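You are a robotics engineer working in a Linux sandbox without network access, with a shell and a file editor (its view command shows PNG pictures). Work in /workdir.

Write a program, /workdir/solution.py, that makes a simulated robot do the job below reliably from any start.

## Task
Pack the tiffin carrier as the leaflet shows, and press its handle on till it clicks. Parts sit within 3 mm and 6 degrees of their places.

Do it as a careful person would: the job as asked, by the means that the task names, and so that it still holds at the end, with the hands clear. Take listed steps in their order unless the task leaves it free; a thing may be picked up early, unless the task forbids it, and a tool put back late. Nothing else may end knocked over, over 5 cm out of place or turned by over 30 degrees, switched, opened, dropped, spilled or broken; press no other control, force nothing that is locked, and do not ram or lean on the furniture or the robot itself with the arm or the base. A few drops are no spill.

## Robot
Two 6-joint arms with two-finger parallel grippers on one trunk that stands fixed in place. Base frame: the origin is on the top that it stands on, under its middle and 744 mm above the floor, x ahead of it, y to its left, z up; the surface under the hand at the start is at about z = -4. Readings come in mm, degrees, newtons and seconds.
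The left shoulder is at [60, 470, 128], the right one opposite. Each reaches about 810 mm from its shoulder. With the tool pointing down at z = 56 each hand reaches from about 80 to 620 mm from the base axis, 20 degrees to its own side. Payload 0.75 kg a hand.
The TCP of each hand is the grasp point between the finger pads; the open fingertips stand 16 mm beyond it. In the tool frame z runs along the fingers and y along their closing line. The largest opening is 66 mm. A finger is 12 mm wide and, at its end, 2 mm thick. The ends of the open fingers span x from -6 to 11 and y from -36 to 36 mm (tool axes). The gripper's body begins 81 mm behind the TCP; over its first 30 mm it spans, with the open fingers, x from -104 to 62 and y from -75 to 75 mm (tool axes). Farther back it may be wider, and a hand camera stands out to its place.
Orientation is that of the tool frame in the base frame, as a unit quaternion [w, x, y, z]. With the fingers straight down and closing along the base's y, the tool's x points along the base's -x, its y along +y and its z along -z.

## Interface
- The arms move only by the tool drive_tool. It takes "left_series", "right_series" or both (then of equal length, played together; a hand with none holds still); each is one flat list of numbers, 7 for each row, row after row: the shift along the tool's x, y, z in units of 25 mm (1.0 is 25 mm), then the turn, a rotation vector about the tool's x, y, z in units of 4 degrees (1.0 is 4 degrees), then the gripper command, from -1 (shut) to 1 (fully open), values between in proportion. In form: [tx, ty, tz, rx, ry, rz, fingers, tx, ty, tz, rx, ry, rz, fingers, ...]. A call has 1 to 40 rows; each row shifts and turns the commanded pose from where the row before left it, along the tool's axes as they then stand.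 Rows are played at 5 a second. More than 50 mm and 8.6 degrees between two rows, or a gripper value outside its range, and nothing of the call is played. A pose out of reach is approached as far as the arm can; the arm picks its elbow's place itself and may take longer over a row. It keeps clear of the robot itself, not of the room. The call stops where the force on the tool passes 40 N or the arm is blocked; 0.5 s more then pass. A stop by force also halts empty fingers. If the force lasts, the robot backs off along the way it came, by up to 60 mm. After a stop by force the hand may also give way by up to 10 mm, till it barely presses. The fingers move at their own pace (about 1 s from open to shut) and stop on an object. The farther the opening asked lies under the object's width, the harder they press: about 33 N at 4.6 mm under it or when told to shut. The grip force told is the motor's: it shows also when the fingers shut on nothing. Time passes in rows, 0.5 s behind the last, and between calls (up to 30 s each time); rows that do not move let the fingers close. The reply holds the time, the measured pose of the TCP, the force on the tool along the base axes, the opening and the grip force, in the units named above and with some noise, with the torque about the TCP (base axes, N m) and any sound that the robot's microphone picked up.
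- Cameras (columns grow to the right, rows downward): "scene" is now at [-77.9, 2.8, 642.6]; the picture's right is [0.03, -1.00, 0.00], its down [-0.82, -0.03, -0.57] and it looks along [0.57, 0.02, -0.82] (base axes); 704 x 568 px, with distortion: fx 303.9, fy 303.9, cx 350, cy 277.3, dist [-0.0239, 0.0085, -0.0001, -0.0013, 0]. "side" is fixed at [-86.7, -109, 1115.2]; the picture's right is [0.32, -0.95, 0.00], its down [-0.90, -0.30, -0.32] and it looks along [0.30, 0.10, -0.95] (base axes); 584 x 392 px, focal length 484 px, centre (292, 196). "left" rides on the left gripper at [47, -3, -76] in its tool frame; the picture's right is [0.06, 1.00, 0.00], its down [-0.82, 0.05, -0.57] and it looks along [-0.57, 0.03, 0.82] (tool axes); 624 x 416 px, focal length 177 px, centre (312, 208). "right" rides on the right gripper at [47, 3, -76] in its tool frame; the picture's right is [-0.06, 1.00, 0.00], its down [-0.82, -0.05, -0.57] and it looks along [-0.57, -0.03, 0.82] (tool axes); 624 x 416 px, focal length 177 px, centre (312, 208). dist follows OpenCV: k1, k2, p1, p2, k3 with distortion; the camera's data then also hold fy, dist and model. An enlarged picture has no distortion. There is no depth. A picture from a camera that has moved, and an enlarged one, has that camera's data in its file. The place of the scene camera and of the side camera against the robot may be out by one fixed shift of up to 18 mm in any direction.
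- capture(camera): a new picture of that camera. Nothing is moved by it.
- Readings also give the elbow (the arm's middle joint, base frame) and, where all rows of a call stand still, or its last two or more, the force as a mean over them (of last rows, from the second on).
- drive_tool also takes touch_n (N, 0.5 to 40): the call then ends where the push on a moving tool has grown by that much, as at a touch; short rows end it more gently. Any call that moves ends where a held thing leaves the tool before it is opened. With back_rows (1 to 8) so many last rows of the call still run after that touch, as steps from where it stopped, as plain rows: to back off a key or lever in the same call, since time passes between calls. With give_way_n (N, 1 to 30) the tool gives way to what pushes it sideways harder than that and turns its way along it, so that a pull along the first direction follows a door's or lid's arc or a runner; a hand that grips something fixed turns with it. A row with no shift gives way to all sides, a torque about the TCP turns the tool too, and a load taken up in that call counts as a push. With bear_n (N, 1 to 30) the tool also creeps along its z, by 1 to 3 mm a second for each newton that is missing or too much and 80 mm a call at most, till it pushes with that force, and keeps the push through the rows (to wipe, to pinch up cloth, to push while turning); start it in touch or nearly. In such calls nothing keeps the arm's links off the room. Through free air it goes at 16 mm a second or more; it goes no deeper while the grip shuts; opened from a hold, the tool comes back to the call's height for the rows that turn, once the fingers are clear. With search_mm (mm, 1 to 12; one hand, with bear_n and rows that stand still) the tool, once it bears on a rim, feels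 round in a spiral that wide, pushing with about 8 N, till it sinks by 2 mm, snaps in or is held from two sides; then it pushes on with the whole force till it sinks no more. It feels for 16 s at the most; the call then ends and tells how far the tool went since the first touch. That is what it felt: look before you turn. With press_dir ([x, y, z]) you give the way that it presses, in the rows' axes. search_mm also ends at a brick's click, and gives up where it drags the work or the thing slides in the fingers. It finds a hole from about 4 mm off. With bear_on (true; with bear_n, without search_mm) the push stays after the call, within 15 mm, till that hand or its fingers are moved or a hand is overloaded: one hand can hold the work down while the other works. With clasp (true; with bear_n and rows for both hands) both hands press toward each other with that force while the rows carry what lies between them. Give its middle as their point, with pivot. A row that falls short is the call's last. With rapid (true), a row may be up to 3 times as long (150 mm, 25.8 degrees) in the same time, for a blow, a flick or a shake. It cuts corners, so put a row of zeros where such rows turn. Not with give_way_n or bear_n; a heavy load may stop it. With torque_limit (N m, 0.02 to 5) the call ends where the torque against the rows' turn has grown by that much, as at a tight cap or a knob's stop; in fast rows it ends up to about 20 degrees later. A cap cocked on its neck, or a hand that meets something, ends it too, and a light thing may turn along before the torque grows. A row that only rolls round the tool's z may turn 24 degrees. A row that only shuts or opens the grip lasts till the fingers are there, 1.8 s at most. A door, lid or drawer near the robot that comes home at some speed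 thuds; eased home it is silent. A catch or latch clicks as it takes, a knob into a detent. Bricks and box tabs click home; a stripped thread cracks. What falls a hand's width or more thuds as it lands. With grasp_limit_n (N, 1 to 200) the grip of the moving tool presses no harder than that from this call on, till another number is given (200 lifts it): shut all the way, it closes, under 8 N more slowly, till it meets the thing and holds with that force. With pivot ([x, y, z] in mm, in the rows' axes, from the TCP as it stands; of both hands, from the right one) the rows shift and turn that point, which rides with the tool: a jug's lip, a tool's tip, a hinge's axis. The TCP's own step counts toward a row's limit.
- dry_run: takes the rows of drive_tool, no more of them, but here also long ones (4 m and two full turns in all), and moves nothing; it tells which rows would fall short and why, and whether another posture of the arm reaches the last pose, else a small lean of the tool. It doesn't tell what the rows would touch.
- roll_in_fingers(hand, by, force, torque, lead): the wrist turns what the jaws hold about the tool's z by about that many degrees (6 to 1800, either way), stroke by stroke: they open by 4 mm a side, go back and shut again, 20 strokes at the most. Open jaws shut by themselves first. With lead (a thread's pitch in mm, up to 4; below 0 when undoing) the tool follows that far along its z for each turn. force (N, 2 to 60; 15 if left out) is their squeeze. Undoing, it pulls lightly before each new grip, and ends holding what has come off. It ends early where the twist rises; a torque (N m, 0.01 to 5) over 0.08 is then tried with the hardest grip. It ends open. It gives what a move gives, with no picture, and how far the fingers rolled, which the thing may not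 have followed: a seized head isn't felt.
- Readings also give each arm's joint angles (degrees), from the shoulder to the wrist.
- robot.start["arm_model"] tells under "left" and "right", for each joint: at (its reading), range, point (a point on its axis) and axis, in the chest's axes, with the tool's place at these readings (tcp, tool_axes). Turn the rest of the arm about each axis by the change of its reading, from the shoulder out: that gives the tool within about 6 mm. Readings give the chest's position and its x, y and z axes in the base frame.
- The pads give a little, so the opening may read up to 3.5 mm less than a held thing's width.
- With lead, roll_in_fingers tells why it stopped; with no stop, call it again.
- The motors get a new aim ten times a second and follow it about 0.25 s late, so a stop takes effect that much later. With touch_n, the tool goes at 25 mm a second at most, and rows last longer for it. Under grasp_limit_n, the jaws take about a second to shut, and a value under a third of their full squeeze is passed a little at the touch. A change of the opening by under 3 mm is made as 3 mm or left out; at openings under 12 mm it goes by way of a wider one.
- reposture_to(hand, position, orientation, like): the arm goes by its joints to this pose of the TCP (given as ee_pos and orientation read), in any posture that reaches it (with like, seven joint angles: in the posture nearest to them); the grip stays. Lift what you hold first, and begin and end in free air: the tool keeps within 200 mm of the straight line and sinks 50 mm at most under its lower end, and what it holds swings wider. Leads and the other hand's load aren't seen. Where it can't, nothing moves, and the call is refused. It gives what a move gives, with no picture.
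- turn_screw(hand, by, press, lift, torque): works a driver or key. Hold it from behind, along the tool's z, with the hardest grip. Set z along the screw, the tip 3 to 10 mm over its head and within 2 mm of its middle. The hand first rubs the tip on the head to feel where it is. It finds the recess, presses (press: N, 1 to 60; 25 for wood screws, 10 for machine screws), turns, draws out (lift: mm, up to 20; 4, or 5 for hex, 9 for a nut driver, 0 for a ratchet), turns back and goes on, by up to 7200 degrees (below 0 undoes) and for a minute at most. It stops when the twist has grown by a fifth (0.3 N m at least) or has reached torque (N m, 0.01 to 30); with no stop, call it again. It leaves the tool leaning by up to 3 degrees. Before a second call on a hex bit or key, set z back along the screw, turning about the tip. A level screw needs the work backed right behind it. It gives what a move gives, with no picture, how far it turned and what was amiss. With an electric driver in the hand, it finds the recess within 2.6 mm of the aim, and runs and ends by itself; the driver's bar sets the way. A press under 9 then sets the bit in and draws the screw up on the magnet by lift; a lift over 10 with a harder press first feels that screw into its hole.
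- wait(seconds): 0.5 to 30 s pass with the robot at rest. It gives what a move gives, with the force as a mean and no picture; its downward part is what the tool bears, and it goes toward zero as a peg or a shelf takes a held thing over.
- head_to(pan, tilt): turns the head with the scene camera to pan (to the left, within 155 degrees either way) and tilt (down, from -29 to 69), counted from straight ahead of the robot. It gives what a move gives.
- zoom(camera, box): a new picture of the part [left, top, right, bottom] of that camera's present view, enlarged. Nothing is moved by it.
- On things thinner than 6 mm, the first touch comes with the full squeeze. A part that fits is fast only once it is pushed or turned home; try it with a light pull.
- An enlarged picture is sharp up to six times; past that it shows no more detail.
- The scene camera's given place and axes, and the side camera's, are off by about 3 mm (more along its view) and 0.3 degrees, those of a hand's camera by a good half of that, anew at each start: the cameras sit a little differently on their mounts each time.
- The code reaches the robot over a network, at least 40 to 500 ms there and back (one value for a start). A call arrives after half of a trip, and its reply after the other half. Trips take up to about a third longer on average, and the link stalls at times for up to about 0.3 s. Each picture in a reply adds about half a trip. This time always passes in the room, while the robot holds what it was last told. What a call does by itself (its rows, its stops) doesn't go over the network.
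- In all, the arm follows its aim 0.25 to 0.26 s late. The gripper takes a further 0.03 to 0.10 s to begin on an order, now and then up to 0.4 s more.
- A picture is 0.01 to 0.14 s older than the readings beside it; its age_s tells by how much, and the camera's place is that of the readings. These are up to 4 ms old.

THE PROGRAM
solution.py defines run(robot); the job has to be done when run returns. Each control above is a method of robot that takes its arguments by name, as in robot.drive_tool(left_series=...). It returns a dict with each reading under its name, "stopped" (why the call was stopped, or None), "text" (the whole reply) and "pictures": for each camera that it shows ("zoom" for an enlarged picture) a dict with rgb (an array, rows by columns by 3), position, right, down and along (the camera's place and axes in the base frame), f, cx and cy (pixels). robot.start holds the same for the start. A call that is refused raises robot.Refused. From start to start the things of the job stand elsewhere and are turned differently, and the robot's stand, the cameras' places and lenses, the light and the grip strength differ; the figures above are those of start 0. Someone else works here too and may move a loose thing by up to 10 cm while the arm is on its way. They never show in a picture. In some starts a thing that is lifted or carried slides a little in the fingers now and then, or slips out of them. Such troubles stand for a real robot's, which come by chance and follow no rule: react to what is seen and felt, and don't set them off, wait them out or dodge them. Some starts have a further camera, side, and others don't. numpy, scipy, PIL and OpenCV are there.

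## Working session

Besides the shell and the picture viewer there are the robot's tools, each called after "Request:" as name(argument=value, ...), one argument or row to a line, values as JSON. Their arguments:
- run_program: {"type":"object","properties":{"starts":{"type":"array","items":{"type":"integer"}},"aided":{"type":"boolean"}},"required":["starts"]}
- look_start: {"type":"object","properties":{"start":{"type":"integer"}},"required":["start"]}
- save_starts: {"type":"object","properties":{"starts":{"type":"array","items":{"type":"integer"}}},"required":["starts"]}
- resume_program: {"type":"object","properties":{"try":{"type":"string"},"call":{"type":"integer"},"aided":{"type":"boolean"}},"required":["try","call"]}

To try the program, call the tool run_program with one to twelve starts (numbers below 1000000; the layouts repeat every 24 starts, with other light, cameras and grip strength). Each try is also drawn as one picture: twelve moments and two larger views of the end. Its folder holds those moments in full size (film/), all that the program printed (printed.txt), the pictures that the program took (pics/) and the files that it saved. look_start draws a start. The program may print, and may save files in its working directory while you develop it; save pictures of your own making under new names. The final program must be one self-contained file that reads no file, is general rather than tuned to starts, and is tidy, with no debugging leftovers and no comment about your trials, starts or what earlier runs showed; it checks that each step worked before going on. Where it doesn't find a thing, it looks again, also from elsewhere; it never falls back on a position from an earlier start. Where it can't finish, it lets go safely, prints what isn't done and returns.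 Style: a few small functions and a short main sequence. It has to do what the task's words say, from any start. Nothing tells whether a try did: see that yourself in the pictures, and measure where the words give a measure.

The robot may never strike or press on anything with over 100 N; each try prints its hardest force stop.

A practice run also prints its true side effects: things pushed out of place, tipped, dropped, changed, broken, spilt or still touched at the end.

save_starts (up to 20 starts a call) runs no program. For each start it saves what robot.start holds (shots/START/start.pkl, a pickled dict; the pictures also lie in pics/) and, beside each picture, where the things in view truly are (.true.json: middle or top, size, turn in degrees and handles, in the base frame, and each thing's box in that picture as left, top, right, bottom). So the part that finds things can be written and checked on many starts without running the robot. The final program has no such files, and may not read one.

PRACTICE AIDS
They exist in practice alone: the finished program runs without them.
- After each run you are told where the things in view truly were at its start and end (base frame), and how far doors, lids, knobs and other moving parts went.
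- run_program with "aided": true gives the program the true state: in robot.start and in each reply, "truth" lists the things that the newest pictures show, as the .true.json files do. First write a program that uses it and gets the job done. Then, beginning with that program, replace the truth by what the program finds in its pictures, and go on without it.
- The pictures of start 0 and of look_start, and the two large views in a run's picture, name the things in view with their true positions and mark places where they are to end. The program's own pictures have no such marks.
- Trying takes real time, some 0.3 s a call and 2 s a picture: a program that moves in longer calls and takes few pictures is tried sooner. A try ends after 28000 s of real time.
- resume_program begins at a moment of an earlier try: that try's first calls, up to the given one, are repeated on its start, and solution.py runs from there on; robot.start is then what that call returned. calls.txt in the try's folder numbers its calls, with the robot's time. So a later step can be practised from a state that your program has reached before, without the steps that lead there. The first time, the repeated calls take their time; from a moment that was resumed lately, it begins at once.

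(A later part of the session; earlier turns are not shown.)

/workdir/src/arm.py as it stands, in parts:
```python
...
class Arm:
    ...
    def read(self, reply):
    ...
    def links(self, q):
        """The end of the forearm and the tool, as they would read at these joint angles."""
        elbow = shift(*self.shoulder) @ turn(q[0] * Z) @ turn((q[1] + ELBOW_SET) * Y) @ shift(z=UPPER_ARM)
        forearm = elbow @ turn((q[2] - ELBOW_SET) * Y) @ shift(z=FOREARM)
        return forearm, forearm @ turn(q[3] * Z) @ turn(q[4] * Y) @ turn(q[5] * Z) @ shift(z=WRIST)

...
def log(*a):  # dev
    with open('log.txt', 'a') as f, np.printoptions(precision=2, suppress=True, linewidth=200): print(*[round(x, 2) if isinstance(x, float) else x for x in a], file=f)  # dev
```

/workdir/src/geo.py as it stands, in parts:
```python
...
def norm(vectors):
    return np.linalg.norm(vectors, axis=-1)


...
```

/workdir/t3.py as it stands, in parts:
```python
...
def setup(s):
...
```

```bash
cd /workdir && sed -n 160,200p runs/025_start47/log.txt | sed 's/  */ /g' | cut -c1-220; cat src/devlog.py; ls runs/025_start47/film; sed -n 1,40p t3.py
```

```text
CHECKPOINT 124
#55 inspect frame sup 0.69 [(696, 0.7)] 1 | true [372. -48. 123.] -90.0 0 err [ 8.7 -4.1 -6.3] -0.2
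#56 inspect green pot sup 0.73 [(371, 0.74)] 0.78085995 | true [420. 171. 31.] -100.0 0 err [ 8.8 -3.7 -6.9] -0.3
===== green pot left 0.51 lean 54.0 [-38.4 37.31 3.22] up True
travel right [ 305.3 -210.29 371.19] risk 0.0 [ -0.07 -18.25 93.57 1.33 103.86 0.05] [ 41.15 -19.17 88.24 14.25 75.97 -22.64]
#57 sight frame sup 0.58 [(642, 0.59)] [ 1.5 -2.67 4.81] [ 0.59 -1.44 0.39] | true [372. -48. 123.] -90.0 0 err [ 1.6 -6.1 -15.5] 0.4
 mend right [-0.2 0.03 0.19 1.77 0.76 -0.3 ] [15.04 -8.98 -4.79] [ 0.17 -0.65 0.37]
travel left [350.99 181.01 97.34] risk 0.13 [ 5.04 -15. 91.91 -1.22 103.25 4.59] [ -36.36 -5.79 140.99 -121.04 15.19 131.22]
#58 sight green pot sup 0.77 [(321, 0.78)] [ 3.85 -0.46 1.38] [0.77 0.18 0.09] | true [420. 171. 31.] -100.0 0 err [ 5.6 -2.2 -7.8] 0.4
 mend left [-0.54 0.36 -0.08 4.91 -0.13 2.97] [ 3.49 -16.52 -4.17] [0.43 0.45 0.11]
 move left [-0.46 0.12 -0.94] [-0.04 0.19 -0.23] [ 0.16 0.12 0.05 1.05 0.25 -0.89] [-5.6, 5.0, 3.1]
#59 sight green pot sup 0.69 [(280, 0.69)] [-0.32 0.24 -0.56] [ 0.26 -0.05 0.1 ] | true [420. 171. 31.] -100.0 0 err [ 9.1 -3.6 -6.3] -0.0
 mend left [-0.74 0.43 -0.13 4.98 -0.17 2.81] [ 4.03 -15.11 -4.4 ] [0.54 0.34 0.17]
 move left [-0.32 0.32 0.14] [-0.27 -0.25 0.21] [-0.09 -0.02 0.31 -1.65 0.51 1.46] [-6.1, 5.8, 3.4]
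 hold 4.9 33.3 256.5
 move left [-1.78 2.18 -2.78] [0.31 0.31 0.17] [-0.01 -0.16 0.54 0.48 -0.15 -0.57] [1.1, -1.5, -5.1]
 hold 4.4 32.7 260.1
#60 sight frame sup 0.66 [(255, 0.68), (296, 0.68)] [2.33 3.02 0.78] [-0.12 0.44 -0.21] | true [372. -48. 123.] -90.0 0 err [ 7.7 -5.6 -5.8] -0.5
 mend right [-0.22 0.05 0.22 1.76 0.68 -0.3 ] [17.03 -6.06 -3.81] [ 0.02 -0.19 0.13]
travel left [333.8 -73.14 340.73] risk 0.04 [-41.33 -3.03 127.69 -79.66 8.15 85.55] [-68.78 17.28 60.31 22.44 52.19 -27.26]
 TEXT heard: thud
 TEXT stopped in row 17 (left hand): the held thing left the tool; the commanded pose is now the measured one
TROUBLE the left arm was stopped: stopped in row 17 (left hand): the held thing left the tool; the commanded pose is now the measured one
 hold 0.0 26.4 266.5
 hold 0.0 26.4 266.5
 move left [-0.23 0.43 0.1 ] [-0.09 -0.06 0.04] [ 0.11 -0.13 0.13 -0.12 -0.05 0.1 ] [0.7, -2.3, -6.5]
travel left [330. 470. 300.] risk 0.16 [-22.14 -27.01 96.77 -38.46 69.7 46.09] [ 2.86 -16.16 92.39 0.53 103.41 2.82]
travel right [ 330. -470. 300.] risk 0.17 [ 42.22 -18.95 88.06 12.63 76.1 -21.6 ] [ 1.35 -18.28 94.39 0.03 104.08 1.22]
#61 inspect frame sup 0.7 [(698, 0.72)] 1 | true [372. -48. 123.] -90.0 0 err [ 8.7 -4.1 -6.3] -0.2
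#62 inspect green pot sup 0.04 [(356, 0.04)] 0.04582173 | true [ 42. 234. 21.] 91.0 0 err [342.7 -45.2 8.6] 89.6
#63 inspect green pot sup 0.04 [(354, 0.04)] 0.047982905 | true [ 42. 234. 21.] 91.0 0 err [342.4 -41.8 7.8] 78.3
#64 inspect green pot sup 0.04 [(355, 0.04)] 0.04686783 | true [ 42. 234. 21.] 91.0 0 err [344.2 -38.8 6.7] 86.0
#65 inspect green pot sup 0.08 [(365, 0.07)] 0.043129653 | true [ 42. 234. 21.] 91.0 0 err [337.4 -45.8 -2.1] 76.8
#66 inspect green pot sup 0.0 [] 0.040651664 | true [ 42. 234. 21.] 91.0 0 err [341.9 -41.9 3.1] 58.2
TROUBLE the green pot is not to be seen
#67 inspect frame sup 0.71 [(698, 0.72)] 1 | true [372. -48. 123.] -90.0 0 err [ 8.7 -4.1 -6.3] -0.2
#68 inspect green pot sup 0.04 [(368, 0.04)] 0.047845736 | true [ 42. 234. 21.] 91.0 0 err [348.3 -43.7 4. ] 74.1
#69 inspect green pot sup 0.05 [(356, 0.04)] 0.04788406 | true [ 42. 234. 21.] 91.0 0 err [342.5 -41.9 7.7] 78.2
#70 inspect green pot sup 0.04 [(355, 0.04)] 0.04538873 | true [ 42. 234. 21.] 91.0 0 err [345.1 -37.6 5.2] 86.5
#71 inspect green pot sup 0.07 [(371, 0.07)] 0.04724067 | true [ 42. 234. 21.] 91.0 0 err [341.4 -42.6 3.1] -87.3
#72 inspect green pot sup 0.0 [] 0.04008856 | true [ 42. 234. 21.] 91.0 0 err [341.9 -41.9 3.1] 58.2
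NAMES = {'frame': 'tiffin frame', 'leaflet': 'tiffin leaflet', 'yellow pot': 'yellow tiffin pot', 'green pot': 'green tiffin pot', 'blue pot': 'blue tiffin pot', 'pink pot': 'pink tiffin pot', 'sauce cup': 'chilli sauce cup', 'lid': 'tiffin lid', 'handle': 'carrying handle'}
COUNT = [0]; SHAPES = {}
def show(tag, thing, fit, *more):
    import os
    COUNT[0] += 1
    t = TRUTH.get(NAMES[thing.name]); tr = []
    if t:
        c = apply(fit.pose, [0, 0, -28.5 if 'pot' in thing.name else t['size'][2] / 2])
        tr = ['| true', np.array(t['centre']), t['yaw'], t['tilt'], 'err', (c - t['centre']).round(1), round(wrap(bearing(fit.pose[:2, 0]) - t['yaw'], 180), 1)]
    log(f'#{COUNT[0]}', tag, thing.name, 'sup', float(fit.support), [(len(o.sure), round(float(o.sure.mean()), 2)) for o in fit.outlines], *more, *tr)
    import pickle
    ser = lambda shapes: [(type(s).__name__, s.__dict__) for s in shapes]
    sh, guess, views, slack, others, reach = fit.args
    def key(shapes):
        k = tuple(id(s) for s in shapes)
        if k not in SHAPES: SHAPES[k] = len(SHAPES), shapes; pickle.dump(('shapes', SHAPES[k][0], ser(shapes)), f)
        return SHAPES[k][0]
    with open('fits.pkl', 'ab') as f:
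        pickle.dump(('fit', dict(n=COUNT[0], tag=tag.strip(), name=thing.name, shapes=key(sh), guess=guess, pose=fit.pose, slack=slack, reach=reach, support=fit.support, truth=t,
            others=[(key(s), p) for s, p in others], views=[{k: v for k, v in w.__dict__.items() if k != 'rgb'} for w in views])), f)
    ims = []
    for o in fit.outlines:
        v = o.view; px = v.pixels(apply(fit.pose, o.local)) + o.aside[:, None] * o.normal
        im = np.ascontiguousarray(np.clip(v.rgb, 0, 255).astype(np.uint8))
        for p, s in zip(px, o.sure):
            cv2.circle(im, (int(p[0] * 16), int(p[1] * 16)), 16, (0, 255, 0) if s > 0.4 else (255, 0, 0), -1, cv2.LINE_AA, 4)
        if v.pose[2, 1] > 0: im = im[::-1, ::-1]
        ims.append(cv2.resize(im, (im.shape[1] * 480 // im.shape[0], 480), interpolation=cv2.INTER_AREA))
    if ims:
        im = np.ascontiguousarray(np.hstack(ims)[..., ::-1])
        cv2.putText(im, f'{COUNT[0]} {tag} {thing.name} {fit.support:.2f}', (5, 24), 0, 0.8, (255, 0, 255), 2)
        cv2.imwrite(f'ov_{COUNT[0]:03d}.jpg', im)


class Counting:
    def __init__(self, robot): self.r, self.n = robot, 0
    def __getstate__(self): return {'n': self.n}
    def __setstate__(self, s): self.__dict__.update(s)
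    def __getattr__(self, k):
        if k.startswith('__') or k == 'r': raise AttributeError(k)
        v = getattr(self.r, k)
        if k in ('start', 'Refused'): return v
        def call(**a):
            self.n += 1
            return v(**a)
        return call


def checkpoint(cell):
    import pickle
    things = [cell.frame, cell.leaflet, *cell.parts]
    state = dict(arms=[{k: getattr(a, k) for k in 'offsets shift skew sightings lead fingers'.split()} for a in cell.arms],
                 poses=[t.pose for t in things], loose=[t.name for t in cell.loose],
                 cams=[{k: v for k, v in c.whole.__dict__.items() if k != 'rgb'} for c in [cell.scene] + [a.camera for a in cell.arms]])
    pickle.dump(state, open(f'state{cell.robot.n}.pkl', 'wb')); log('CHECKPOINT', cell.robot.n)


def restore(robot, path):
    import pickle
    S = pickle.load(open(path, 'rb')); robot = Counting(robot); note = Camera.note; Camera.note = lambda s, r: None
    cell = Cell(robot); Camera.note = note
    for a, s in zip(cell.arms, S['arms']): a.__dict__.update(s); a.read(robot.start)
    for t, p in zip([cell.frame, cell.leaflet, *cell.parts], S['poses']): t.pose = p
    for c, s in zip([cell.scene] + [a.camera for a in cell.arms], S['cams']): c.whole = View.__new__(View); c.whole.__dict__.update(s)
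    for p in cell.parts:
        if p.name not in S['loose']: p.pose = p.base.pose @ shift(z=p.seat); cell.stow(p)
    return cell


def record(arm, aims, commands, before):
    import pickle
    w = lambda r: np.r_[r[arm.side + '_ft_force'], r[arm.side + '_ft_torque']]
    with open('drives.pkl', 'ab') as f:
        pickle.dump(dict(side=arm.side, aims=aims - arm.offsets, commands=np.array(commands) - arm.offsets, end=arm.angles - arm.offsets, w0=w(before), w1=w(arm.reply), load=arm.load and arm.load.name, strain=arm.strain, n=COUNT[0]), f)
00_0s.png
01_38s.png
02_96s.png
03_146s.png
04_208s.png
05_283s.png
06_308s.png
07_324s.png
08_339s.png
09_349s.png
10_359s.png
11_365s.png
from dev import *
import job, plan, arm as armmod
from job import *
import time,types
armmod.log=plan.log=job.log=lambda *a:None
NAMES={'leaflet':'tiffin leaflet','yellow pot':'yellow tiffin pot','green pot':'green tiffin pot','blue pot':'blue tiffin pot','pink pot':'pink tiffin pot','sauce cup':'chilli sauce cup','lid':'tiffin lid','handle':'carrying handle'}
def setup(s):
    d=pickle.load(open(f'shots/{s}/start.pkl','rb')); T={}
    for c in d['pictures']:
      for t in json.load(open(f'shots/{s}/pics/000_{c}.true.json'))['things']: T[t['name']]=t
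    cell=Cell(types.SimpleNamespace(start=d))
    for a in cell.arms: a.angles=a.joints(leaning((330,470*a.sign,300),0,0))
    t=T['tiffin frame']; z0=t['foot_top_z'][0]; cell.frame.pose=shift(*t['centre'][:2],z0)@turn(t['yaw']*Z)
    for p in cell.parts:
        t=T.get(NAMES[p.name])
        if t: p.pose=shift(*t['centre'])@turn(t['yaw']*Z)@(turn(t['tilt']*X) if t['tilt']>45 else np.eye(4))@shift(z=28.5 if 'pot' in p.name else -t['size'][2]/2)
    t=T.get('tiffin leaflet')
    if t: cell.leaflet.pose=shift(*t['centre'])@turn(wrap(t['yaw']+90,180)*Z)@turn(27*Y)@shift(z=-143.5)
    return cell,T
if __name__=='__main__':
  for s in [int(a) for a in sys.argv[1:]]:
    cell,T=setup(s); out=[]
    for p in cell.parts:
        if p.pose is None: out.append(p.name[:4]+' ??'); cell.loose.remove(p); continue
        t0=time.time()
        arms=sorted(cell.arms,key=lambda arm:-arm.sign*p.pose[1,3])
        r,g,sp=choose_grasp(cell.planner(arms[0],p),p); r2=''
        if r>0.9: r2='/%.2f'%choose_grasp(cell.planner(arms[1],p),p)[0]
        out.append('%s %.2f%s L%s %.0fs'%(p.name[:4],r,r2,'-' if g is None else round(180-tilt(g)),time.time()-t0))
        p.pose=p.base.pose@shift(z=p.seat); cell.stow(p)
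    print(s,' | '.join(out),flush=True)
```

```bash
cd /workdir && cat > op.py <<'E'
import re,sys,glob,collections
rows=[]
for pat in sys.argv[1:]:
  for r in sorted(glob.glob(f'runs/{pat}*')):
    L=open(r+'/log.txt').read().split('\n'); cur=None
    for l in L:
        if l.startswith('====='):
            cur=None
            if 'pot' in l:
                cur=dict(run=r[5:],name=l.split()[1],lean=float(re.search(r'lean ([\d.]+)',l)[1]),up=l.endswith('True'),holds=[],slip=False,inh=None); rows.append(cur)
        elif cur:
            if l.strip().startswith('hold'): cur['holds'].append(float(l.split()[1]))
            if 'TROUBLE' in l and 'left the tool' in l: cur['slip']=True
            if 'inhand' in l and cur['inh'] is None: cur['inh']=re.sub(r' +',' ',l)
by=collections.defaultdict(list)
for c in rows:
    if c['holds']: by[c['lean'],c['up']].append(c)
for k in sorted(by):
    print(k,len(by[k]),'slips',sum(c['slip'] for c in by[k]),' '.join('%.1f/%.1f%s'%(c['holds'][0],c['holds'][min(2,len(c['holds'])-1)],'!' if c['slip'] else '') for c in by[k]))
for c in by[54.0,True]: print(c['run'],c['name'],c['holds'][:3],c['inh'])
E
python3 op.py 023 024 025; echo; python3 op.py 019 021 | head -8 | cut -c1-400
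```

```text
(36.0, False) 8 slips 0 4.2/4.2 4.4/4.4 3.2/2.9 4.4/4.2 5.1/4.8 3.1/2.9 4.1/4.4 3.6/3.7
(36.0, True) 21 slips 0 4.2/4.2 4.3/4.3 4.1/4.1 4.1/4.1 4.0/4.0 4.1/4.1 4.1/4.1 4.0/4.0 4.0/4.0 4.4/4.1 3.7/3.7 4.3/3.9 3.1/3.1 4.1/4.1 4.0/4.0 4.2/4.2 3.1/3.1 4.2/3.8 3.8/3.8 3.4/2.9 4.0/4.0
(42.0, True) 9 slips 0 4.1/3.8 4.1/4.1 3.1/3.1 4.3/4.3 4.2/4.2 4.2/4.2 4.2/4.2 4.3/4.0 4.1/3.8
(48.0, False) 1 slips 0 3.1/2.7
(48.0, True) 36 slips 3 4.2/4.2 4.7/4.7 3.6/3.6 4.2/4.2 4.4/4.2 4.4/4.4 3.3/3.0 4.1/3.3 4.6/4.3 4.4/4.0 4.4/4.4 4.0/3.6 3.7/3.7 3.7/3.1 3.5/3.5 3.7/0.0! 4.2/3.7 3.7/3.5 4.5/4.5 3.5/3.5 4.3/4.3 3.1/3.1 4.8/4.4 4.3/4.3 4.3/4.3 4.2/3.4 4.2/3.8 4.6/4.6 4.2/3.8 4.0/4.0 3.8/0.0! 4.5/4.5 3.6/0.0! 3.1/3.1 4.2/4.2 4.2/4.2
(54.0, True) 18 slips 2 4.2/3.8 2.8/2.8 5.1/4.7 5.1/4.3 4.4/4.2 4.5/3.8 3.2/3.2 4.0/4.0 4.8/0.0! 3.2/3.0 3.9/3.7 4.2/4.2 4.1/3.7 3.1/3.1 4.8/4.4 4.9/0.0! 4.0/3.8 4.8/4.4
023_start37 green [4.2, 3.8, 3.8]  inhand [-38.17 37.48 2.24] [ 0.74 -0.74 2.93] [ 0.97 -3. -1.1 ]
023_start37 pink [2.8, 2.8, 2.8]  inhand [ 40.2 -33.47 1.32] [-0.89 -0.86 3.23] [ 0.35 -0.19 1.32]
023_start42 green [5.1, 4.7, 4.7]  inhand [-37.98 34.27 2.06] [-3.05 1.2 0.14] [-2.33 -0.51 0.88]
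023_start42 pink [5.1, 4.3, 4.3]  inhand [-34.11 41.28 1.74] [-2.19 3.86 0.36] [-4.47 -2.18 4.05]
023_start47 green [4.4, 4.2, 4.2]  inhand [-37.1 32.21 5.59] [-4.47 -0.94 -0.94] [-0.57 -0.59 0.3 ]
023_start53 green [4.5, 3.8, 3.8]  inhand [-38.99 35.39 1.02] [-0.93 0.39 2.69] [-1.74 -3.59 -1.14]
023_start65 pink [3.2, 3.2, 3.2]  inhand [ 35.96 -30.58 0.58] [-4.68 -3.2 3.85] [ 1.38 -1.6 2.76]
023_start66 green [4.0, 4.0, 4.0]  inhand [-36.85 33.46 1.96] [-4.17 -1.49 3.72] [ 0.71 -2.68 -0.04]
023_start66 pink [4.8, 0.0, 0.0] None
024_start100 green [3.2, 3.0, 3.0]  inhand [-41.15 32.52 4.01] [-0.8 -0.67 0.18] [-0.62 0.09 -0.11]
024_start101 green [3.9, 3.7, 3.7]  inhand [-40.2 35.92 1.46] [-0.13 0.26 3.54] [ 0.84 -2.32 -1.04]
024_start108 green [4.2, 4.2, 4.2]  inhand [-38.1 34.47 4.81] [-2.86 -2.54 0.07] [ 0.79 -0.49 -1.12]
024_start109 green [4.1, 3.7, 3.7]  inhand [-39.76 38.82 1.51] [3.37 0.8 2.83] [ 0.06 -3.37 -0.59]
024_start109 pink [3.1, 3.1, 3.1]  inhand [ 42.4 -35.55 1.52] [1.14 0.63 2.34] [-0.01 -0.63 1.67]
024_start111 blue [4.8, 4.4, 4.4]  inhand [-36.89 -34.03 3.12] [-3.39 -0.37 -1.42] [ 2.46 -1.14 -1.3 ]
025_start47 green [4.9, 4.4, 0.0] None
025_start53 green [4.0, 3.8, 3.8]  inhand [-39.71 34.94 1.39] [-0.74 2.38 3. ] [ 0.66 -2.08 -0.6 ]
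025_start55 blue [4.8, 4.4, 4.4]  inhand [40.66 36.6 1.2 ] [ 0.64 -2.65 0.88] [ 1.48 -0.05 0.03]

(36.0, False) 5 slips 1 4.1/4.1 3.6/0.0! 3.8/3.8 4.1/2.6 3.2/2.6
(36.0, True) 19 slips 1 4.0/3.8 4.0/3.8 4.0/3.6 4.0/4.0 3.9/3.9 4.2/4.2 3.9/3.9 4.1/3.7 4.1/4.1 4.0/4.0 4.3/4.1 4.1/4.0 4.0/4.0 4.0/3.9 4.1/4.1 4.0/4.0 4.1/4.1 4.0/0.0! 4.2/4.0
(42.0, False) 1 slips 0 3.8/3.2
(42.0, True) 7 slips 1 4.4/4.4 4.1/4.1 3.9/3.9 5.1/0.0! 4.3/4.3 4.3/4.3 4.3/3.9
(48.0, False) 3 slips 0 4.1/4.1 3.9/3.3 3.5/3.0
(48.0, True) 31 slips 1 4.6/4.2 4.8/4.4 4.8/4.4 4.4/4.0 4.4/4.4 5.1/0.0! 5.1/5.1 4.8/4.4 4.9/4.9 4.7/4.4 5.4/4.4 4.4/3.7 3.4/3.4 5.2/4.9 4.9/4.9 5.4/4.3 5.0/5.0 4.1/3.1 5.0/4.8 5.0/4.2 5.2/4.4 5.1/4.3 5.2/4.8 4.8/4.8 3.8/3.6 4.4/3.8 4.9/4.6 5.2/4.4 5.0/3.3 3.9/3.7 3.3/3.1
(54.0, True) 17 slips 1 5.3/4.4 3.6/3.4 5.0/4.3 4.7/3.6 4.7/0.0! 4.5/3.4 5.0/3.6 4.3/3.2 6.4/3.6 5.6/3.6 5.6/3.6 5.6/3.6 6.0/3.6 5.6/3.6 5.6/3.6 5.6/3.2 5.8/3.0
019_start15 blue [5.3, 4.4, 4.4]  inhand [-36.67 -35.59 0.11] [-1.92 0.9 -1.2 ] [ 4. -1.84 0.19]
```

```bash
cd /workdir && cat > sl.py <<'E'
import re,sys,glob
from t3 import *
cell,_=setup(0)
num=lambda s:np.array([float(x) for x in s.split()])
for r in sorted(glob.glob('runs/01[5-9]*')+glob.glob('runs/0[2-9]*')):
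    try: L=open(r+'/log.txt').read().split('\n')
    except: continue
    for i,l in enumerate(L):
        if 'TROUBLE' in l and 'left the tool' in l:
            side=l.split()[2]; arm=cell.arms[side=='right']
            pre=[x for x in L[:i] if x.startswith('travel '+side)][-1]; post=[x for x in L[i:] if x.startswith('travel '+side)][0]
            name=[x for x in L[:i] if x.startswith('=====')][-1].split()[1]
            q0,q1=[num(re.findall(r'\[([^]]*)\]',x)[1]) for x in (pre,post)]
            tr=lambda LL:[re.search(r'true \[([^]]*)\] (\S+) (\S+)',x).groups() for x in LL if name in x and '| true' in x]
            a,b=tr(L[:i]),tr(L[i:])
            print(r[5:],name,re.search(r'row \d+',l)[0],'thud' if 'thud' in L[i-2] else '',arm.links(q0)[1][:3,3].round(),arm.links(q1)[1][:3,3].round(),a[-1:] ,b[:1])
E
OMP_NUM_THREADS=1 python3 sl.py | sed 's/  */ /g'
```

```text
016_start47 blue row 9 [ 317. -465. 300.] [ 276. -313. 178.] [(' 347. -303. 31.', '-73.0', '0')] [(' 340. -306. 31.', '-72.0', '0')]
017_start42 green row 10 [334. 486. 295.] [362. 194. 166.] [('400. 120. 35.', '-143.0', '0')] [('385. 123. 35.', '-141.0', '0')]
019_start14 handle row 7 [327. 455. 293.] [253. 238. 149.] [('310. 238. 31.', '-17.0', '0')] [('317. 239. 31.', '-19.0', '0')]
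019_start15 green row 7 [338. 473. 300.] [324. 332. 143.] [('404. 327. 34.', '-92.0', '0')] [('403. 334. 34.', '-84.0', '0')]
019_start20 green row 10 [329. 467. 297.] [363. 155. 178.] [('429. 142. 30.', '-98.0', '0')] [('421. 133. 30.', '-108.0', '0')]
021_start52 yellow row 6 [ 337. -469. 298.] [ 315. -536. 160.] [(' 278. -471. 38.', '35.0', '0')] [(' 276. -471. 38.', '39.0', '0')]
021_start53 pink row 8 [320. 472. 293.] [453. 321. 155.] [('533. 318. 37.', '-89.0', '0')] [('533. 313. 37.', '-91.0', '0')]
021_start71 blue row 9 [ 331. -466. 296.] [ 329. -277. 187.] [(' 401. -267. 37.', '-73.0', '0')] [(' 395. -265. 37.', '-85.0', '0')]
023_start66 pink row 11 [324. 465. 301.] [253. 428. 182.] [('298. 358. 36.', '41.0', '0')] [('267. 356. 36.', '19.0', '0')]
023_start66 lid row 6 [ 317. -476. 309.] [ 232. -324. 142.] [(' 202. -304. 26.', '-51.0', '0')] [(' 185. -288. 24.', '-77.0', '9')]
024_start103 yellow row 8 [ 326. -477. 292.] [ 348. -383. 159.] [] []
025_start103 green row 8 [342. 463. 299.] [326. 319. 157.] [('391. 307. 30.', '-105.0', '0')] [('386. 304. 30.', '-107.0', '0')]
025_start47 yellow row 10 [ 384. -435. 140.] [ 342. -414. 291.] [(' 343. -410. 31.', '11.0', '0')] [(' 500. -304. 30.', '-131.0', '12')]
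025_start47 green row 17 thud [379. 152. 143.] [307. 244. 412.] [('420. 171. 31.', '-100.0', '0')] [(' 42. 234. 21.', '91.0', '0')]
```

```bash
cd /workdir && cat > sl2.py <<'E'
import re,sys,glob,numpy as np
num=lambda s:np.array([float(x) for x in s.split()])
for r in sorted(sum((glob.glob(f'runs/{p}*') for p in sys.argv[1:]),[])):
    try: L=open(r+'/log.txt').read().split('\n')
    except: continue
    out=[];cur=None
    for l in L:
        if l.startswith('=====') and 'press' not in l:
            cur=[l.split()[1][:2],num(re.findall(r'\[([^]]*)\]',l)[0])[2],[]]; out.append(cur)
        elif 'inhand' in l and cur: cur[2].append(num(re.findall(r'\[([^]]*)\]',l)[0])[2])
    print(r[5:].replace('start',''),' '.join('%s %.0f>%s'%(n,z,'X' if not zs else '%.0f,%.0f'%(zs[0],max(zs))) for n,z,zs in out))
E
python3 sl2.py 019 021 023 024 025
```

```text
019_1 ye -1>-0,1 gr -1>2,3 bl -1>1,2 sa 38>38,40 pi -1>0,2 li 38>39,43 ha 50>50,50
019_14 ye -1>2,3 gr -1>0,2 bl -1>-1,0 sa 38>36,36 pi -1>-0,0 li 38>40,40 ha 50>X ha 50>50,50
019_15 ye -1>1,1 gr -1>X gr -1>-4,-3 bl -1>0,3 sa 38>37,77 sa 38>X sa 38>35,35 pi -1>-7,-6 li 38>36,37 ha 50>49,49
019_16 ye -1>-2,-1 gr -1>1,3 bl -1>-1,-0 sa 38>37,37 pi -1>-3,-2 li 38>36,37 ha 50>49,49
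019_19 ye -1>-1,-0 gr -1>-4,-2 bl -1>-2,-1 sa 38>36,36 pi -1>-9,-8 li 38>37,38 ha 50>49,50
019_20 ye -1>-2,2 gr -1>X gr -1>-0,1 bl -1>1,2 sa 38>38,38 pi -1>-0,2 li 38>43,44 ha 50>47,47
019_26 ye -1>-1,1 gr -1>1,2 bl -1>-1,0 sa 38>X sa 38>36,37 pi -1>-3,-2 li 38>37,38 ha 50>49,49
019_30 ye -1>-0,0 gr -1>-1,0 bl -1>-2,-0 sa 38>36,36 pi -1>-2,-0 li 39>38,38 ha 50>48,49
021_52 ye -1>X ye -1>-1,-0 gr -1>-2,-0 bl -1>1,2 sa 38>38,39 pi -1>-3,-2 li 39>36,37 ha 47>46,47
021_53 ye -1>-2,2 gr -1>2,2 gr -1>-1,0 bl -1>1,3 sa 38>42,43 pi -1>X pi -1>-0,1 li 39>41,41 ha 50>50,50
021_55 ye -1>-5,-4 gr -1>0,2 bl -1>-3,-2 sa 38>39,39 pi -1>-2,-2 li 38>34,34 li 38>35,35 li 38>34,34 ha 50>48,48
021_58 ye -1>-0,1 gr -1>X gr -1>-1,0 bl -1>-1,0 sa 38>36,36 pi -1>-2,-1 li 38>37,38 ha 50>49,49
021_59 ye -1>-3,-1 gr -1>-4,-2 bl -1>X bl -1>-3,-2 sa 38>38,38 pi -1>-3,-2 li 39>36,36 ha 50>52,52
021_63 ye -1>0,1 gr -1>-3,-1 bl -1>-0,0 sa 38>39,39 pi -1>-4,-3 li 38>36,36 ha 50>50,50
021_65 ye -1>-5,-5 gr -1>-1,1 bl -1>-2,-2 sa 38>37,37 pi -1>-3,-2 li 38>34,36 ha 50>44,44
021_66 ye -1>-2,1 gr -1>-1,-1 gr -1>-0,-0 gr -1>-0,-0 gr -1>-1,-1 gr -1>-0,-0 gr -1>-0,-0 gr -1>0,0 gr -1>0,0
021_70 ye -1>-1,-0 gr -1>-1,-0 bl -1>-1,-0 sa 38>37,38 pi -1>-2,-2 li 38>37,38 ha 49>50,50
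021_71 ye -1>-1,-0 gr -1>3,4 bl -1>X bl -1>0,2 sa 38>38,39 pi -1>1,1 li 38>38,40 ha 50>45,45
023_37 ye 2>3,4 gr 3>2,4 bl -1>-1,-0 sa 38>35,35 pi 3>1,3 li 39>36,36 ha 50>49,50
023_42 ye 2>-0,5 gr 3>2,3 bl -1>X bl -1>-3,-2 sa 38>37,37 pi 3>2,3 li 39>37,38 ha 50>48,48
023_47 ye -4>-6,-6 gr 3>6,9 bl -1>4,5 sa 38>38,38 pi -2>-1,6 li 38>36,37 ha 50>46,47
023_53 ye 0>2,3 gr 3>1,2 bl -1>-2,-1 sa 38>40,40 pi 2>-0,1 li 39>38,38 ha 50>21,21 ha 50>49,50
023_55 ye 2>-3,-2 gr 2>2,6 bl 2>-1,0 sa 38>37,37 pi -1>-3,-2 li 38>36,36 li 38>40,41 ha 50>48,49
023_59 ye -4>-9,-8 gr 2>X gr 2>0,2 bl -1>-4,-3 sa 38>36,36 pi 2>3,5 li 39>34,35 ha 50>49,50
023_65 ye -4>-7,-4 gr 2>2,5 bl -1>-3,-2 sa 38>42,43 pi 3>1,1 li 38>33,34 ha 50>47,47
023_66 ye 2>1,3 gr 3>2,4 bl -1>X bl -1>-3,2 sa 38>38,38 pi 3>X pi 2>1,2 li 38>47,48 li 39>X li 38>37,37 ha 50>47,48
024_100 ye -4>-6,-4 gr 3>4,6 bl -1>-1,-1 sa 38>38,38 pi 2>2,3 li 39>42,43 ha 47>48,49
024_101 ye 0>-1,1 gr 3>1,3 bl -1>-2,-0 sa 38>37,37 pi 2>-1,-0 li 39>38,39 ha 50>50,50
024_102 ye -4>-5,-4 gr 2>3,4 bl -1>-3,-2 sa 38>36,36 pi 2>1,2 li 39>40,40 ha 50>49,50
024_103 ye 2>X ye 2>1,1 gr 2>1,2 bl 2>-3,-2 sa 38>39,39 sa 38>X sa 38>X sa 38>X sa 38>X sa 38>X sa 38>X sa 38>X
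024_104 ye 2>0,1 gr 2>-1,1 bl 2>1,1 sa 38>37,37 pi -1>-6,-5 li 38>36,36 ha 50>50,50
024_105 ye 0>0,2 gr 2>1,3 bl -1>-1,0 sa 38>38,38 pi -1>-1,1 li 38>38,39 ha 50>49,50
024_106 ye 0>0,1 gr 2>2,3 bl 2>1,2 sa 38>38,38 pi -1>-1,1 li 38>37,37 ha 50>48,49
024_108 ye -4>-4,-3 gr 3>5,6 bl -1>-2,-1 sa 38>37,37 pi 0>-1,-0 li 38>36,37 ha 50>50,50
024_109 ye -4>-8,-7 gr 3>2,2 bl -1>X bl -1>-3,-2 sa 38>36,36 pi 3>2,2 li 39>37,38 ha 50>51,52
024_110 ye 2>2,3 gr 2>4,7 bl 0>0,2 sa 38>35,35 pi -1>-2,-1 li 38>35,36 ha 50>49,50
024_111 ye 2>1,2 gr 2>-2,2 bl 3>3,5 sa 38>37,37 pi -1>-4,-2 li 38>36,36 ha 50>48,49
025_103 ye 2>-3,-2 gr 2>X gr 0>0,1 gr -4>X bl 2>-3,-2 sa 38>36,36 sa 38>38,39 sa 38>X pi -1>-2,-1 li 38>46,46 li 38>X ha 50>50,50 ha 50>X
025_47 ye -4>X ye 2>X ye -4>-7,-7 gr 3>X
025_53 ye 0>2,3 gr 3>1,3 gr -4>X bl -1>X bl 0>4,5 sa 38>43,44 sa 38>41,41 sa 38>X pi 2>7,8 li 39>39,39 li 38>X ha 50>46,47 ha 50>X
025_55 ye 2>-3,-2 gr 2>2,4 gr -4>X bl 3>1,2 sa 38>37,37 sa 38>38,38 sa 38>X pi -1>-3,-1 li 38>36,39 li 38>X ha 50>50,51 ha 50>X
```

```bash
cd /workdir && for r in 023_start47 016_start47; do echo $r; grep "=====\|inhand\|hold \|TROUBLE" runs/$r/log.txt | sed 's/  */ /g' | awk '/hold/{h=$2" "$3" t="$4; next} /inhand/{print h, $0; next} {print}' | cut -c1-110 | head -42; done
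```

```text
023_start47
===== yellow pot right 0.48 lean 36.0 [36.06 39.9 -3.87] up False
4.2 33.4 t=84.3  inhand [40.12 39.66 -6.47] [ 0.74 -2.73 3.16] [0.33 0.11 1.56]
4.2 32.8 t=90.5  inhand [40.32 39.85 -6.58] [ 0.07 -0.33 0.01] [ 0.04 0.11 -0.18]
4.2 33.0 t=94.6  inhand [39.55 39.7 -6.79] [-0.06 0.81 0.03] [0.16 0.11 0.1 ]
4.2 32.8 t=98.1  inhand [39.58 39.84 -6.47] [ 0.04 -0.08 -0.1 ] [-0.02 -0.29 -0.08]
4.2 33.3 t=103.0  inhand [38.95 39.92 -6.07] [ 0.02 0.56 -0.37] [ 0.08 -0.13 -0.07]
4.2 32.7 t=106.0  inhand [38.41 39.57 -6.33] [-0.32 0.59 0.34] [-0.1 -0.02 0.05]
4.2 32.8 t=111.1  inhand [37.74 39.31 -6.78] [-0.21 0.71 0.49] [ 0.06 -0.11 0.08]
4.2 32.9 t=113.3  inhand [37.62 39.54 -6.55] [ 0.23 0.12 -0.15] [-0.13 0.02 -0.02]
===== green pot left 0.51 lean 54.0 [-38.4 37.31 3.22] up True
4.2 32.4 t=172.7  inhand [-37.1 32.21 5.59] [-4.47 -0.94 -0.94] [-0.57 -0.59 0.3 ]
4.2 33.3 t=176.6  inhand [-38.57 32.01 6.22] [-0.31 1.61 -0.36] [ 0.02 -0.45 0.24]
4.2 33.4 t=178.9  inhand [-38.19 31.64 5.91] [-0.34 -0.41 0.23] [-0.11 0.02 -0.05]
3.7 33.5 t=183.1  inhand [-39.23 31.5 8.56] [ 2.08 -0.87 -2.68] [-2.29 -2.58 -2.77]
3.7 33.1 t=186.6  inhand [-39.66 31.34 9.1 ] [-0.09 0.4 -0.46] [ 0.03 -0.11 -0.06]
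3.7 33.0 t=190.9  inhand [-39.53 31.27 9.01] [ 0.05 -0.22 0.06] [-0.1 -0.08 -0.15]
3.7 33.0 t=195.9  inhand [-40.19 31.82 9.31] [ 0.66 0.54 -0.4 ] [-0.28 -0.17 -0.12]
3.7 33.1 t=197.3  inhand [-40.37 31.76 9.39] [-0.02 0.13 -0.16] [-0.02 0.12 -0.09]
3.7 32.7 t=202.4  inhand [-40.13 31.37 7.74] [-0.31 -0.44 0.99] [-0.62 0.42 -0.21]
3.7 32.7 t=204.8  inhand [-39.58 31.27 6.92] [-0.28 -0.36 1.02] [ 0.1 -0.21 0.3 ]
3.7 33.3 t=208.9  inhand [-40.52 31.82 9.45] [ 0.74 0.82 -2.35] [ 0.04 -0.28 -0.24]
===== blue pot right 0.37 lean 36.0 [-38.77 -36.9 -0.93] up True
4.1 32.4 t=259.4  inhand [-43.41 -37.87 3.86] [ 1.78 -3.87 -4.93] [ 1.69 -1.48 0.58]
3.7 33.1 t=264.0  inhand [-43.25 -37.7 3.72] [0. 0.3 0.27] [-0.15 -0. 0.23]
3.7 33.1 t=267.3  inhand [-43.29 -37.69 3.96] [-0.14 -0.17 -0.17] [-0.04 -0.07 -0.19]
3.7 33.1 t=270.9  inhand [-43.01 -37.58 4.19] [-0.1 0.29 -0.12] [-0.03 -0.14 0.01]
3.7 32.9 t=275.4  inhand [-42.61 -37.04 4.35] [-0.55 0.37 0.08] [-0.04 -0.31 -0.05]
3.7 32.9 t=277.5  inhand [-42.74 -37.09 4.52] [ 0.13 -0.08 0.01] [-0.13 -0.14 0.08]
===== sauce cup left 0.53 lean 0.0 [ 0. 1. 38.] up True
41.5 10.5 t=323.3  inhand [ 0.41 2.58 38.05] [-0.47 0.76 0.76] [-0.04 -0.18 -0. ]
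41.5 9.4 t=329.2  inhand [ 0.15 2.58 37.83] [-0.22 -0.08 0.19] [-0.09 -0.1 -0.01]
41.5 9.9 t=330.7  inhand [ 0.07 2.36 38.05] [ 0.02 -0.29 -0.22] [-0.08 -0.07 -0.01]
41.5 9.8 t=333.2  inhand [ 0.22 2.52 38.15] [ 0.19 0.2 -0.08] [ 0.04 -0.07 0.01]
41.5 10.4 t=335.9  inhand [ 0.06 2.72 37.43] [-0.27 0.02 0.67] [-0.25 -0.01 -0.03]
===== pink pot left 1.0 lean 48.0 [-40.24 35.63 -1.86] up False
2.7 32.9 t=387.5  inhand [-39.86 32.52 -1.28] [-2.01 -1.17 0.19] [-2.48 -1.22 -3.13]
2.7 32.9 t=391.5  inhand [-40.31 32.64 -1.4 ] [0.12 0.51 0.32] [-0.02 -0.3 0.13]
2.7 33.6 t=394.0  inhand [-40.65 33. -1.32] [ 0.3 0.39 -0.05] [ 0. -0.06 0.08]
2.2 33.3 t=396.6  inhand [-41.07 33.03 5.74] [-0.59 0.6 -8.98] [-2.74 -0.04 0.83]
2.2 33.0 t=399.9  inhand [-40.96 33.7 5.66] [ 0.73 -0.32 -0.81] [-0.8 0.53 -0.18]
2.4 32.9 t=402.9  inhand [-41.21 33.35 5.65] [-0.35 0.19 -0.49] [-0.5 0.24 -0.03]
2.4 33.3 t=405.0  inhand [-41.68 33.93 5.78] [0.75 0.37 0.2 ] [ 0.13 -0.39 -0.19]
016_start47
===== yellow pot right 0.51 lean 36.0 [39.76 35.8 -1. ] up False
2.7 32.8 t=83.2  inhand [42.83 36.05 -5.01] [4.59 2.01 4.22] [ 0.67 -0.46 7.22]
2.7 33.0 t=88.3  inhand [42.52 36.35 -5.05] [ 0.4 0.38 -0.07] [-0.07 0.25 0.1 ]
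2.7 33.3 t=91.6  inhand [42.24 36.36 -5.21] [-0.05 0.22 0.16] [ 0.15 -0.16 -0.07]
2.7 33.1 t=94.9  inhand [41.95 36.53 -5.18] [0.11 0.26 0.07] [-0.02 -0.13 -0.07]
2.7 33.0 t=100.2  inhand [41.82 36.35 -4.45] [-0.32 0.05 -0.44] [-0.07 -0.38 -0.14]
2.7 33.0 t=104.1  inhand [41.56 35.77 -1.28] [ 0.58 1.24 -4.12] [0.74 0.68 1.62]
2.4 33.3 t=105.4  inhand [42.01 36.03 1.93] [ 0.33 -0.23 -4.6 ] [1.33 0.64 0.19]
2.4 32.6 t=106.8  inhand [42.11 35.94 1.77] [-0.03 -0.04 0.03] [0.05 0.16 0.09]
2.4 33.0 t=109.7  inhand [41.69 36.22 1.59] [0.3 0.44 0.07] [ 0.22 -0.08 0.02]
2.4 33.1 t=112.0  inhand [41.97 36.1 1.65] [-0.12 -0.28 -0.12] [0.01 0.08 0. ]
===== green pot left 0.54 lean 48.0 [-39.76 35.8 -1. ] up True
3.7 33.4 t=171.2  inhand [-41.09 28.62 1.55] [-5.6 -0.83 -4.95] [-7.51 -8.32 -2.96]
TROUBLE the green pot has turned too far in the fingers
===== green pot left 0.52 lean 48.0 [-39.76 35.8 -1. ] up True
6.0 32.9 t=238.6  inhand [-39.24 33.1 -4.42] [-10.56 3.48 -0.16] [-1.53 -0.45 9.37]
6.0 33.1 t=242.3  inhand [-38.41 33.05 -3.55] [-0.16 -0.75 -0.77] [ 0.02 -0.14 0.15]
4.1 33.0 t=247.0  inhand [-39.47 31.57 -3.27] [ 3.66 -3.67 0.25] [-8.3 -9.99 -8.73]
4.2 32.8 t=253.4  inhand [-42.49 32.11 -0.49] [-0.01 3.35 -3.22] [-0.47 0.15 0.59]
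4.2 33.2 t=256.7  inhand [-42.61 32.16 -0.51] [-0.05 0.19 -0.09] [-0.03 0.16 0.12]
4.1 33.4 t=259.3  inhand [-41.1 31.85 -1.05] [-0.26 -1.56 0.61] [ 0.04 -0.06 -0.11]
4.2 33.1 t=264.1  inhand [-41.1 32.52 -1.06] [0.6 0.04 0.04] [-0.06 -0.15 0.09]
4.1 33.5 t=269.1  inhand [-40.93 32.58 -0.48] [ 0.16 -0.27 -0.54] [-0.13 -0.22 -0.15]
4.1 33.1 t=274.4  inhand [-40.48 32.03 -2.5 ] [-0.17 -0.7 1.21] [-0.73 0.52 -0.5 ]
4.1 33.0 t=276.5  inhand [-39.83 31.56 -4.56] [-0.59 -0.51 2.11] [0.33 0.35 0.22]
4.2 33.1 t=278.0  inhand [-38.9 31.25 -5.91] [-0.48 -0.83 1.75] [0.86 0.34 0.28]
4.1 32.2 t=279.7  inhand [-39.4 31.46 -5. ] [ 0.57 0.18 -0.94] [ 0.17 0.24 -0.5 ]
4.2 32.5 t=285.0  inhand [-40.3 32.01 -3.03] [ 0.42 1.01 -2.04] [-0.52 -0.52 0.17]
4.2 33.2 t=287.1  inhand [-40.85 32.53 -2.47] [ 0.57 0.49 -0.5 ] [ 0.18 0.12 -0.07]
===== blue pot right 0.37 lean 36.0 [-39.76 -35.8 -1. ] up True
TROUBLE the blue pot is not where it was
===== blue pot right 0.45 lean 36.0 [-39.76 -35.8 -1. ] up True
TROUBLE the right arm was stopped: stopped in row 9 (right hand): the held thing left the tool; the commanded 
===== blue pot right 0.47 lean 36.0 [-39.76 -35.8 -1. ] up True
4.1 33.2 t=402.5  inhand [-42.07 -38.45 -0.58] [ 1.75 -2.35 0.44] [-0.38 0.09 -1.05]
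4.1 33.1 t=408.2  inhand [-41.81 -37.97 -0.56] [-0.53 0.22 -0.14] [-0.04 0.23 -0.08]
4.1 33.5 t=411.6  inhand [-41.78 -38.03 -0.69] [0.12 0.08 0.06] [ 0.13 -0.04 0.08]
4.1 33.2 t=414.0  inhand [-41.38 -37.66 -0.32] [-0.35 0.42 0.11] [-0.4 -0.27 0.01]
4.1 32.8 t=416.5  inhand [-41.45 -37.51 -0.04] [-0.16 -0.07 -0.27] [ 0.06 -0.1 -0.01]
4.1 33.5 t=421.2  inhand [-41.5 -36.77 -0.21] [-0.79 -0.07 0.39] [-0.04 -0.29 -0.07]
4.1 33.5 t=423.5  inhand [-41.19 -36.89 0.29] [0.2 0.36 0.23] [-0.67 -0.38 0.1 ]
===== sauce cup left 0.59 lean 0.0 [ 0. 1. 38.] up True
```

```bash
cd /workdir && cat > sl3.py <<'E'
import re,sys,glob,numpy as np
num=lambda s:np.array([float(x) for x in s.split()])
tot=0
for r in sorted(sum((glob.glob(f'runs/{p}*') for p in sys.argv[1:]),[]),key=lambda r:(int(r.split('start')[1]),r)):
    try: L=open(r+'/log.txt').read().split('\n')
    except: continue
    out=[];name=None
    for l in L:
        if l.startswith('====='): name=l.split()[1][:2] if 'press' not in l else None; first=True; pushed=False
        elif ' push ' in l: pushed=True
        elif 'inhand' in l and name and not pushed:
            a=[num(x) for x in re.findall(r'\[([^]]*)\]',l)]
            if len(a)==3 and (a[1][2]<-(3.5 if first else 1.8) or not first and np.linalg.norm(a[2][:2])>3): out.append('%s%s %.1f/%.0f'%(name,'*' if first else '',-a[1][2],np.linalg.norm(a[2])))
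            first=False
    tot+=1
    if out: print(r[5:].replace('start',''),' | '.join(out))
print(tot)
E
python3 sl3.py 015 016 017 018 019 021 022 023 024 025
```

```text
019_1 li 3.0/0
015_2 ye 0.6/5 | bl -3.9/5 | pi 1.6/3
015_3 ye 2.3/3
019_14 bl 2.4/0
019_20 ye 0.8/4 | pi 3.6/3 | li* 5.9/0
018_24 li 6.0/1
016_27 li* 6.4/2 | ha* 9.7/3
016_28 bl 3.0/4 | ha* 3.8/3
016_29 li* 4.0/1 | ha* 4.7/1
017_42 gr -0.4/8
018_42 li* 7.2/0
023_42 ye 4.5/1
016_47 ye 4.1/2 | ye 4.6/1 | gr* 5.0/12 | gr -0.2/16 | gr 3.2/1
023_47 gr 2.7/4 | bl* 4.9/2 | pi 9.0/3
021_53 ye 3.7/5
025_53 sa* 6.8/0
021_55 li 3.1/0
025_55 pi -3.1/4 | pi 2.3/3 | li 3.3/1
021_58 bl 1.8/1
023_59 pi 2.8/0
023_65 ye 3.8/3 | sa* 3.7/0
021_66 ye 1.6/5
023_66 bl 3.5/3 | li* 9.5/1
024_100 ha -0.8/3
024_101 ye -0.9/4
025_103 li* 7.2/1
024_110 ye 1.9/2 | gr 2.8/4 | bl -2.4/4
65
```

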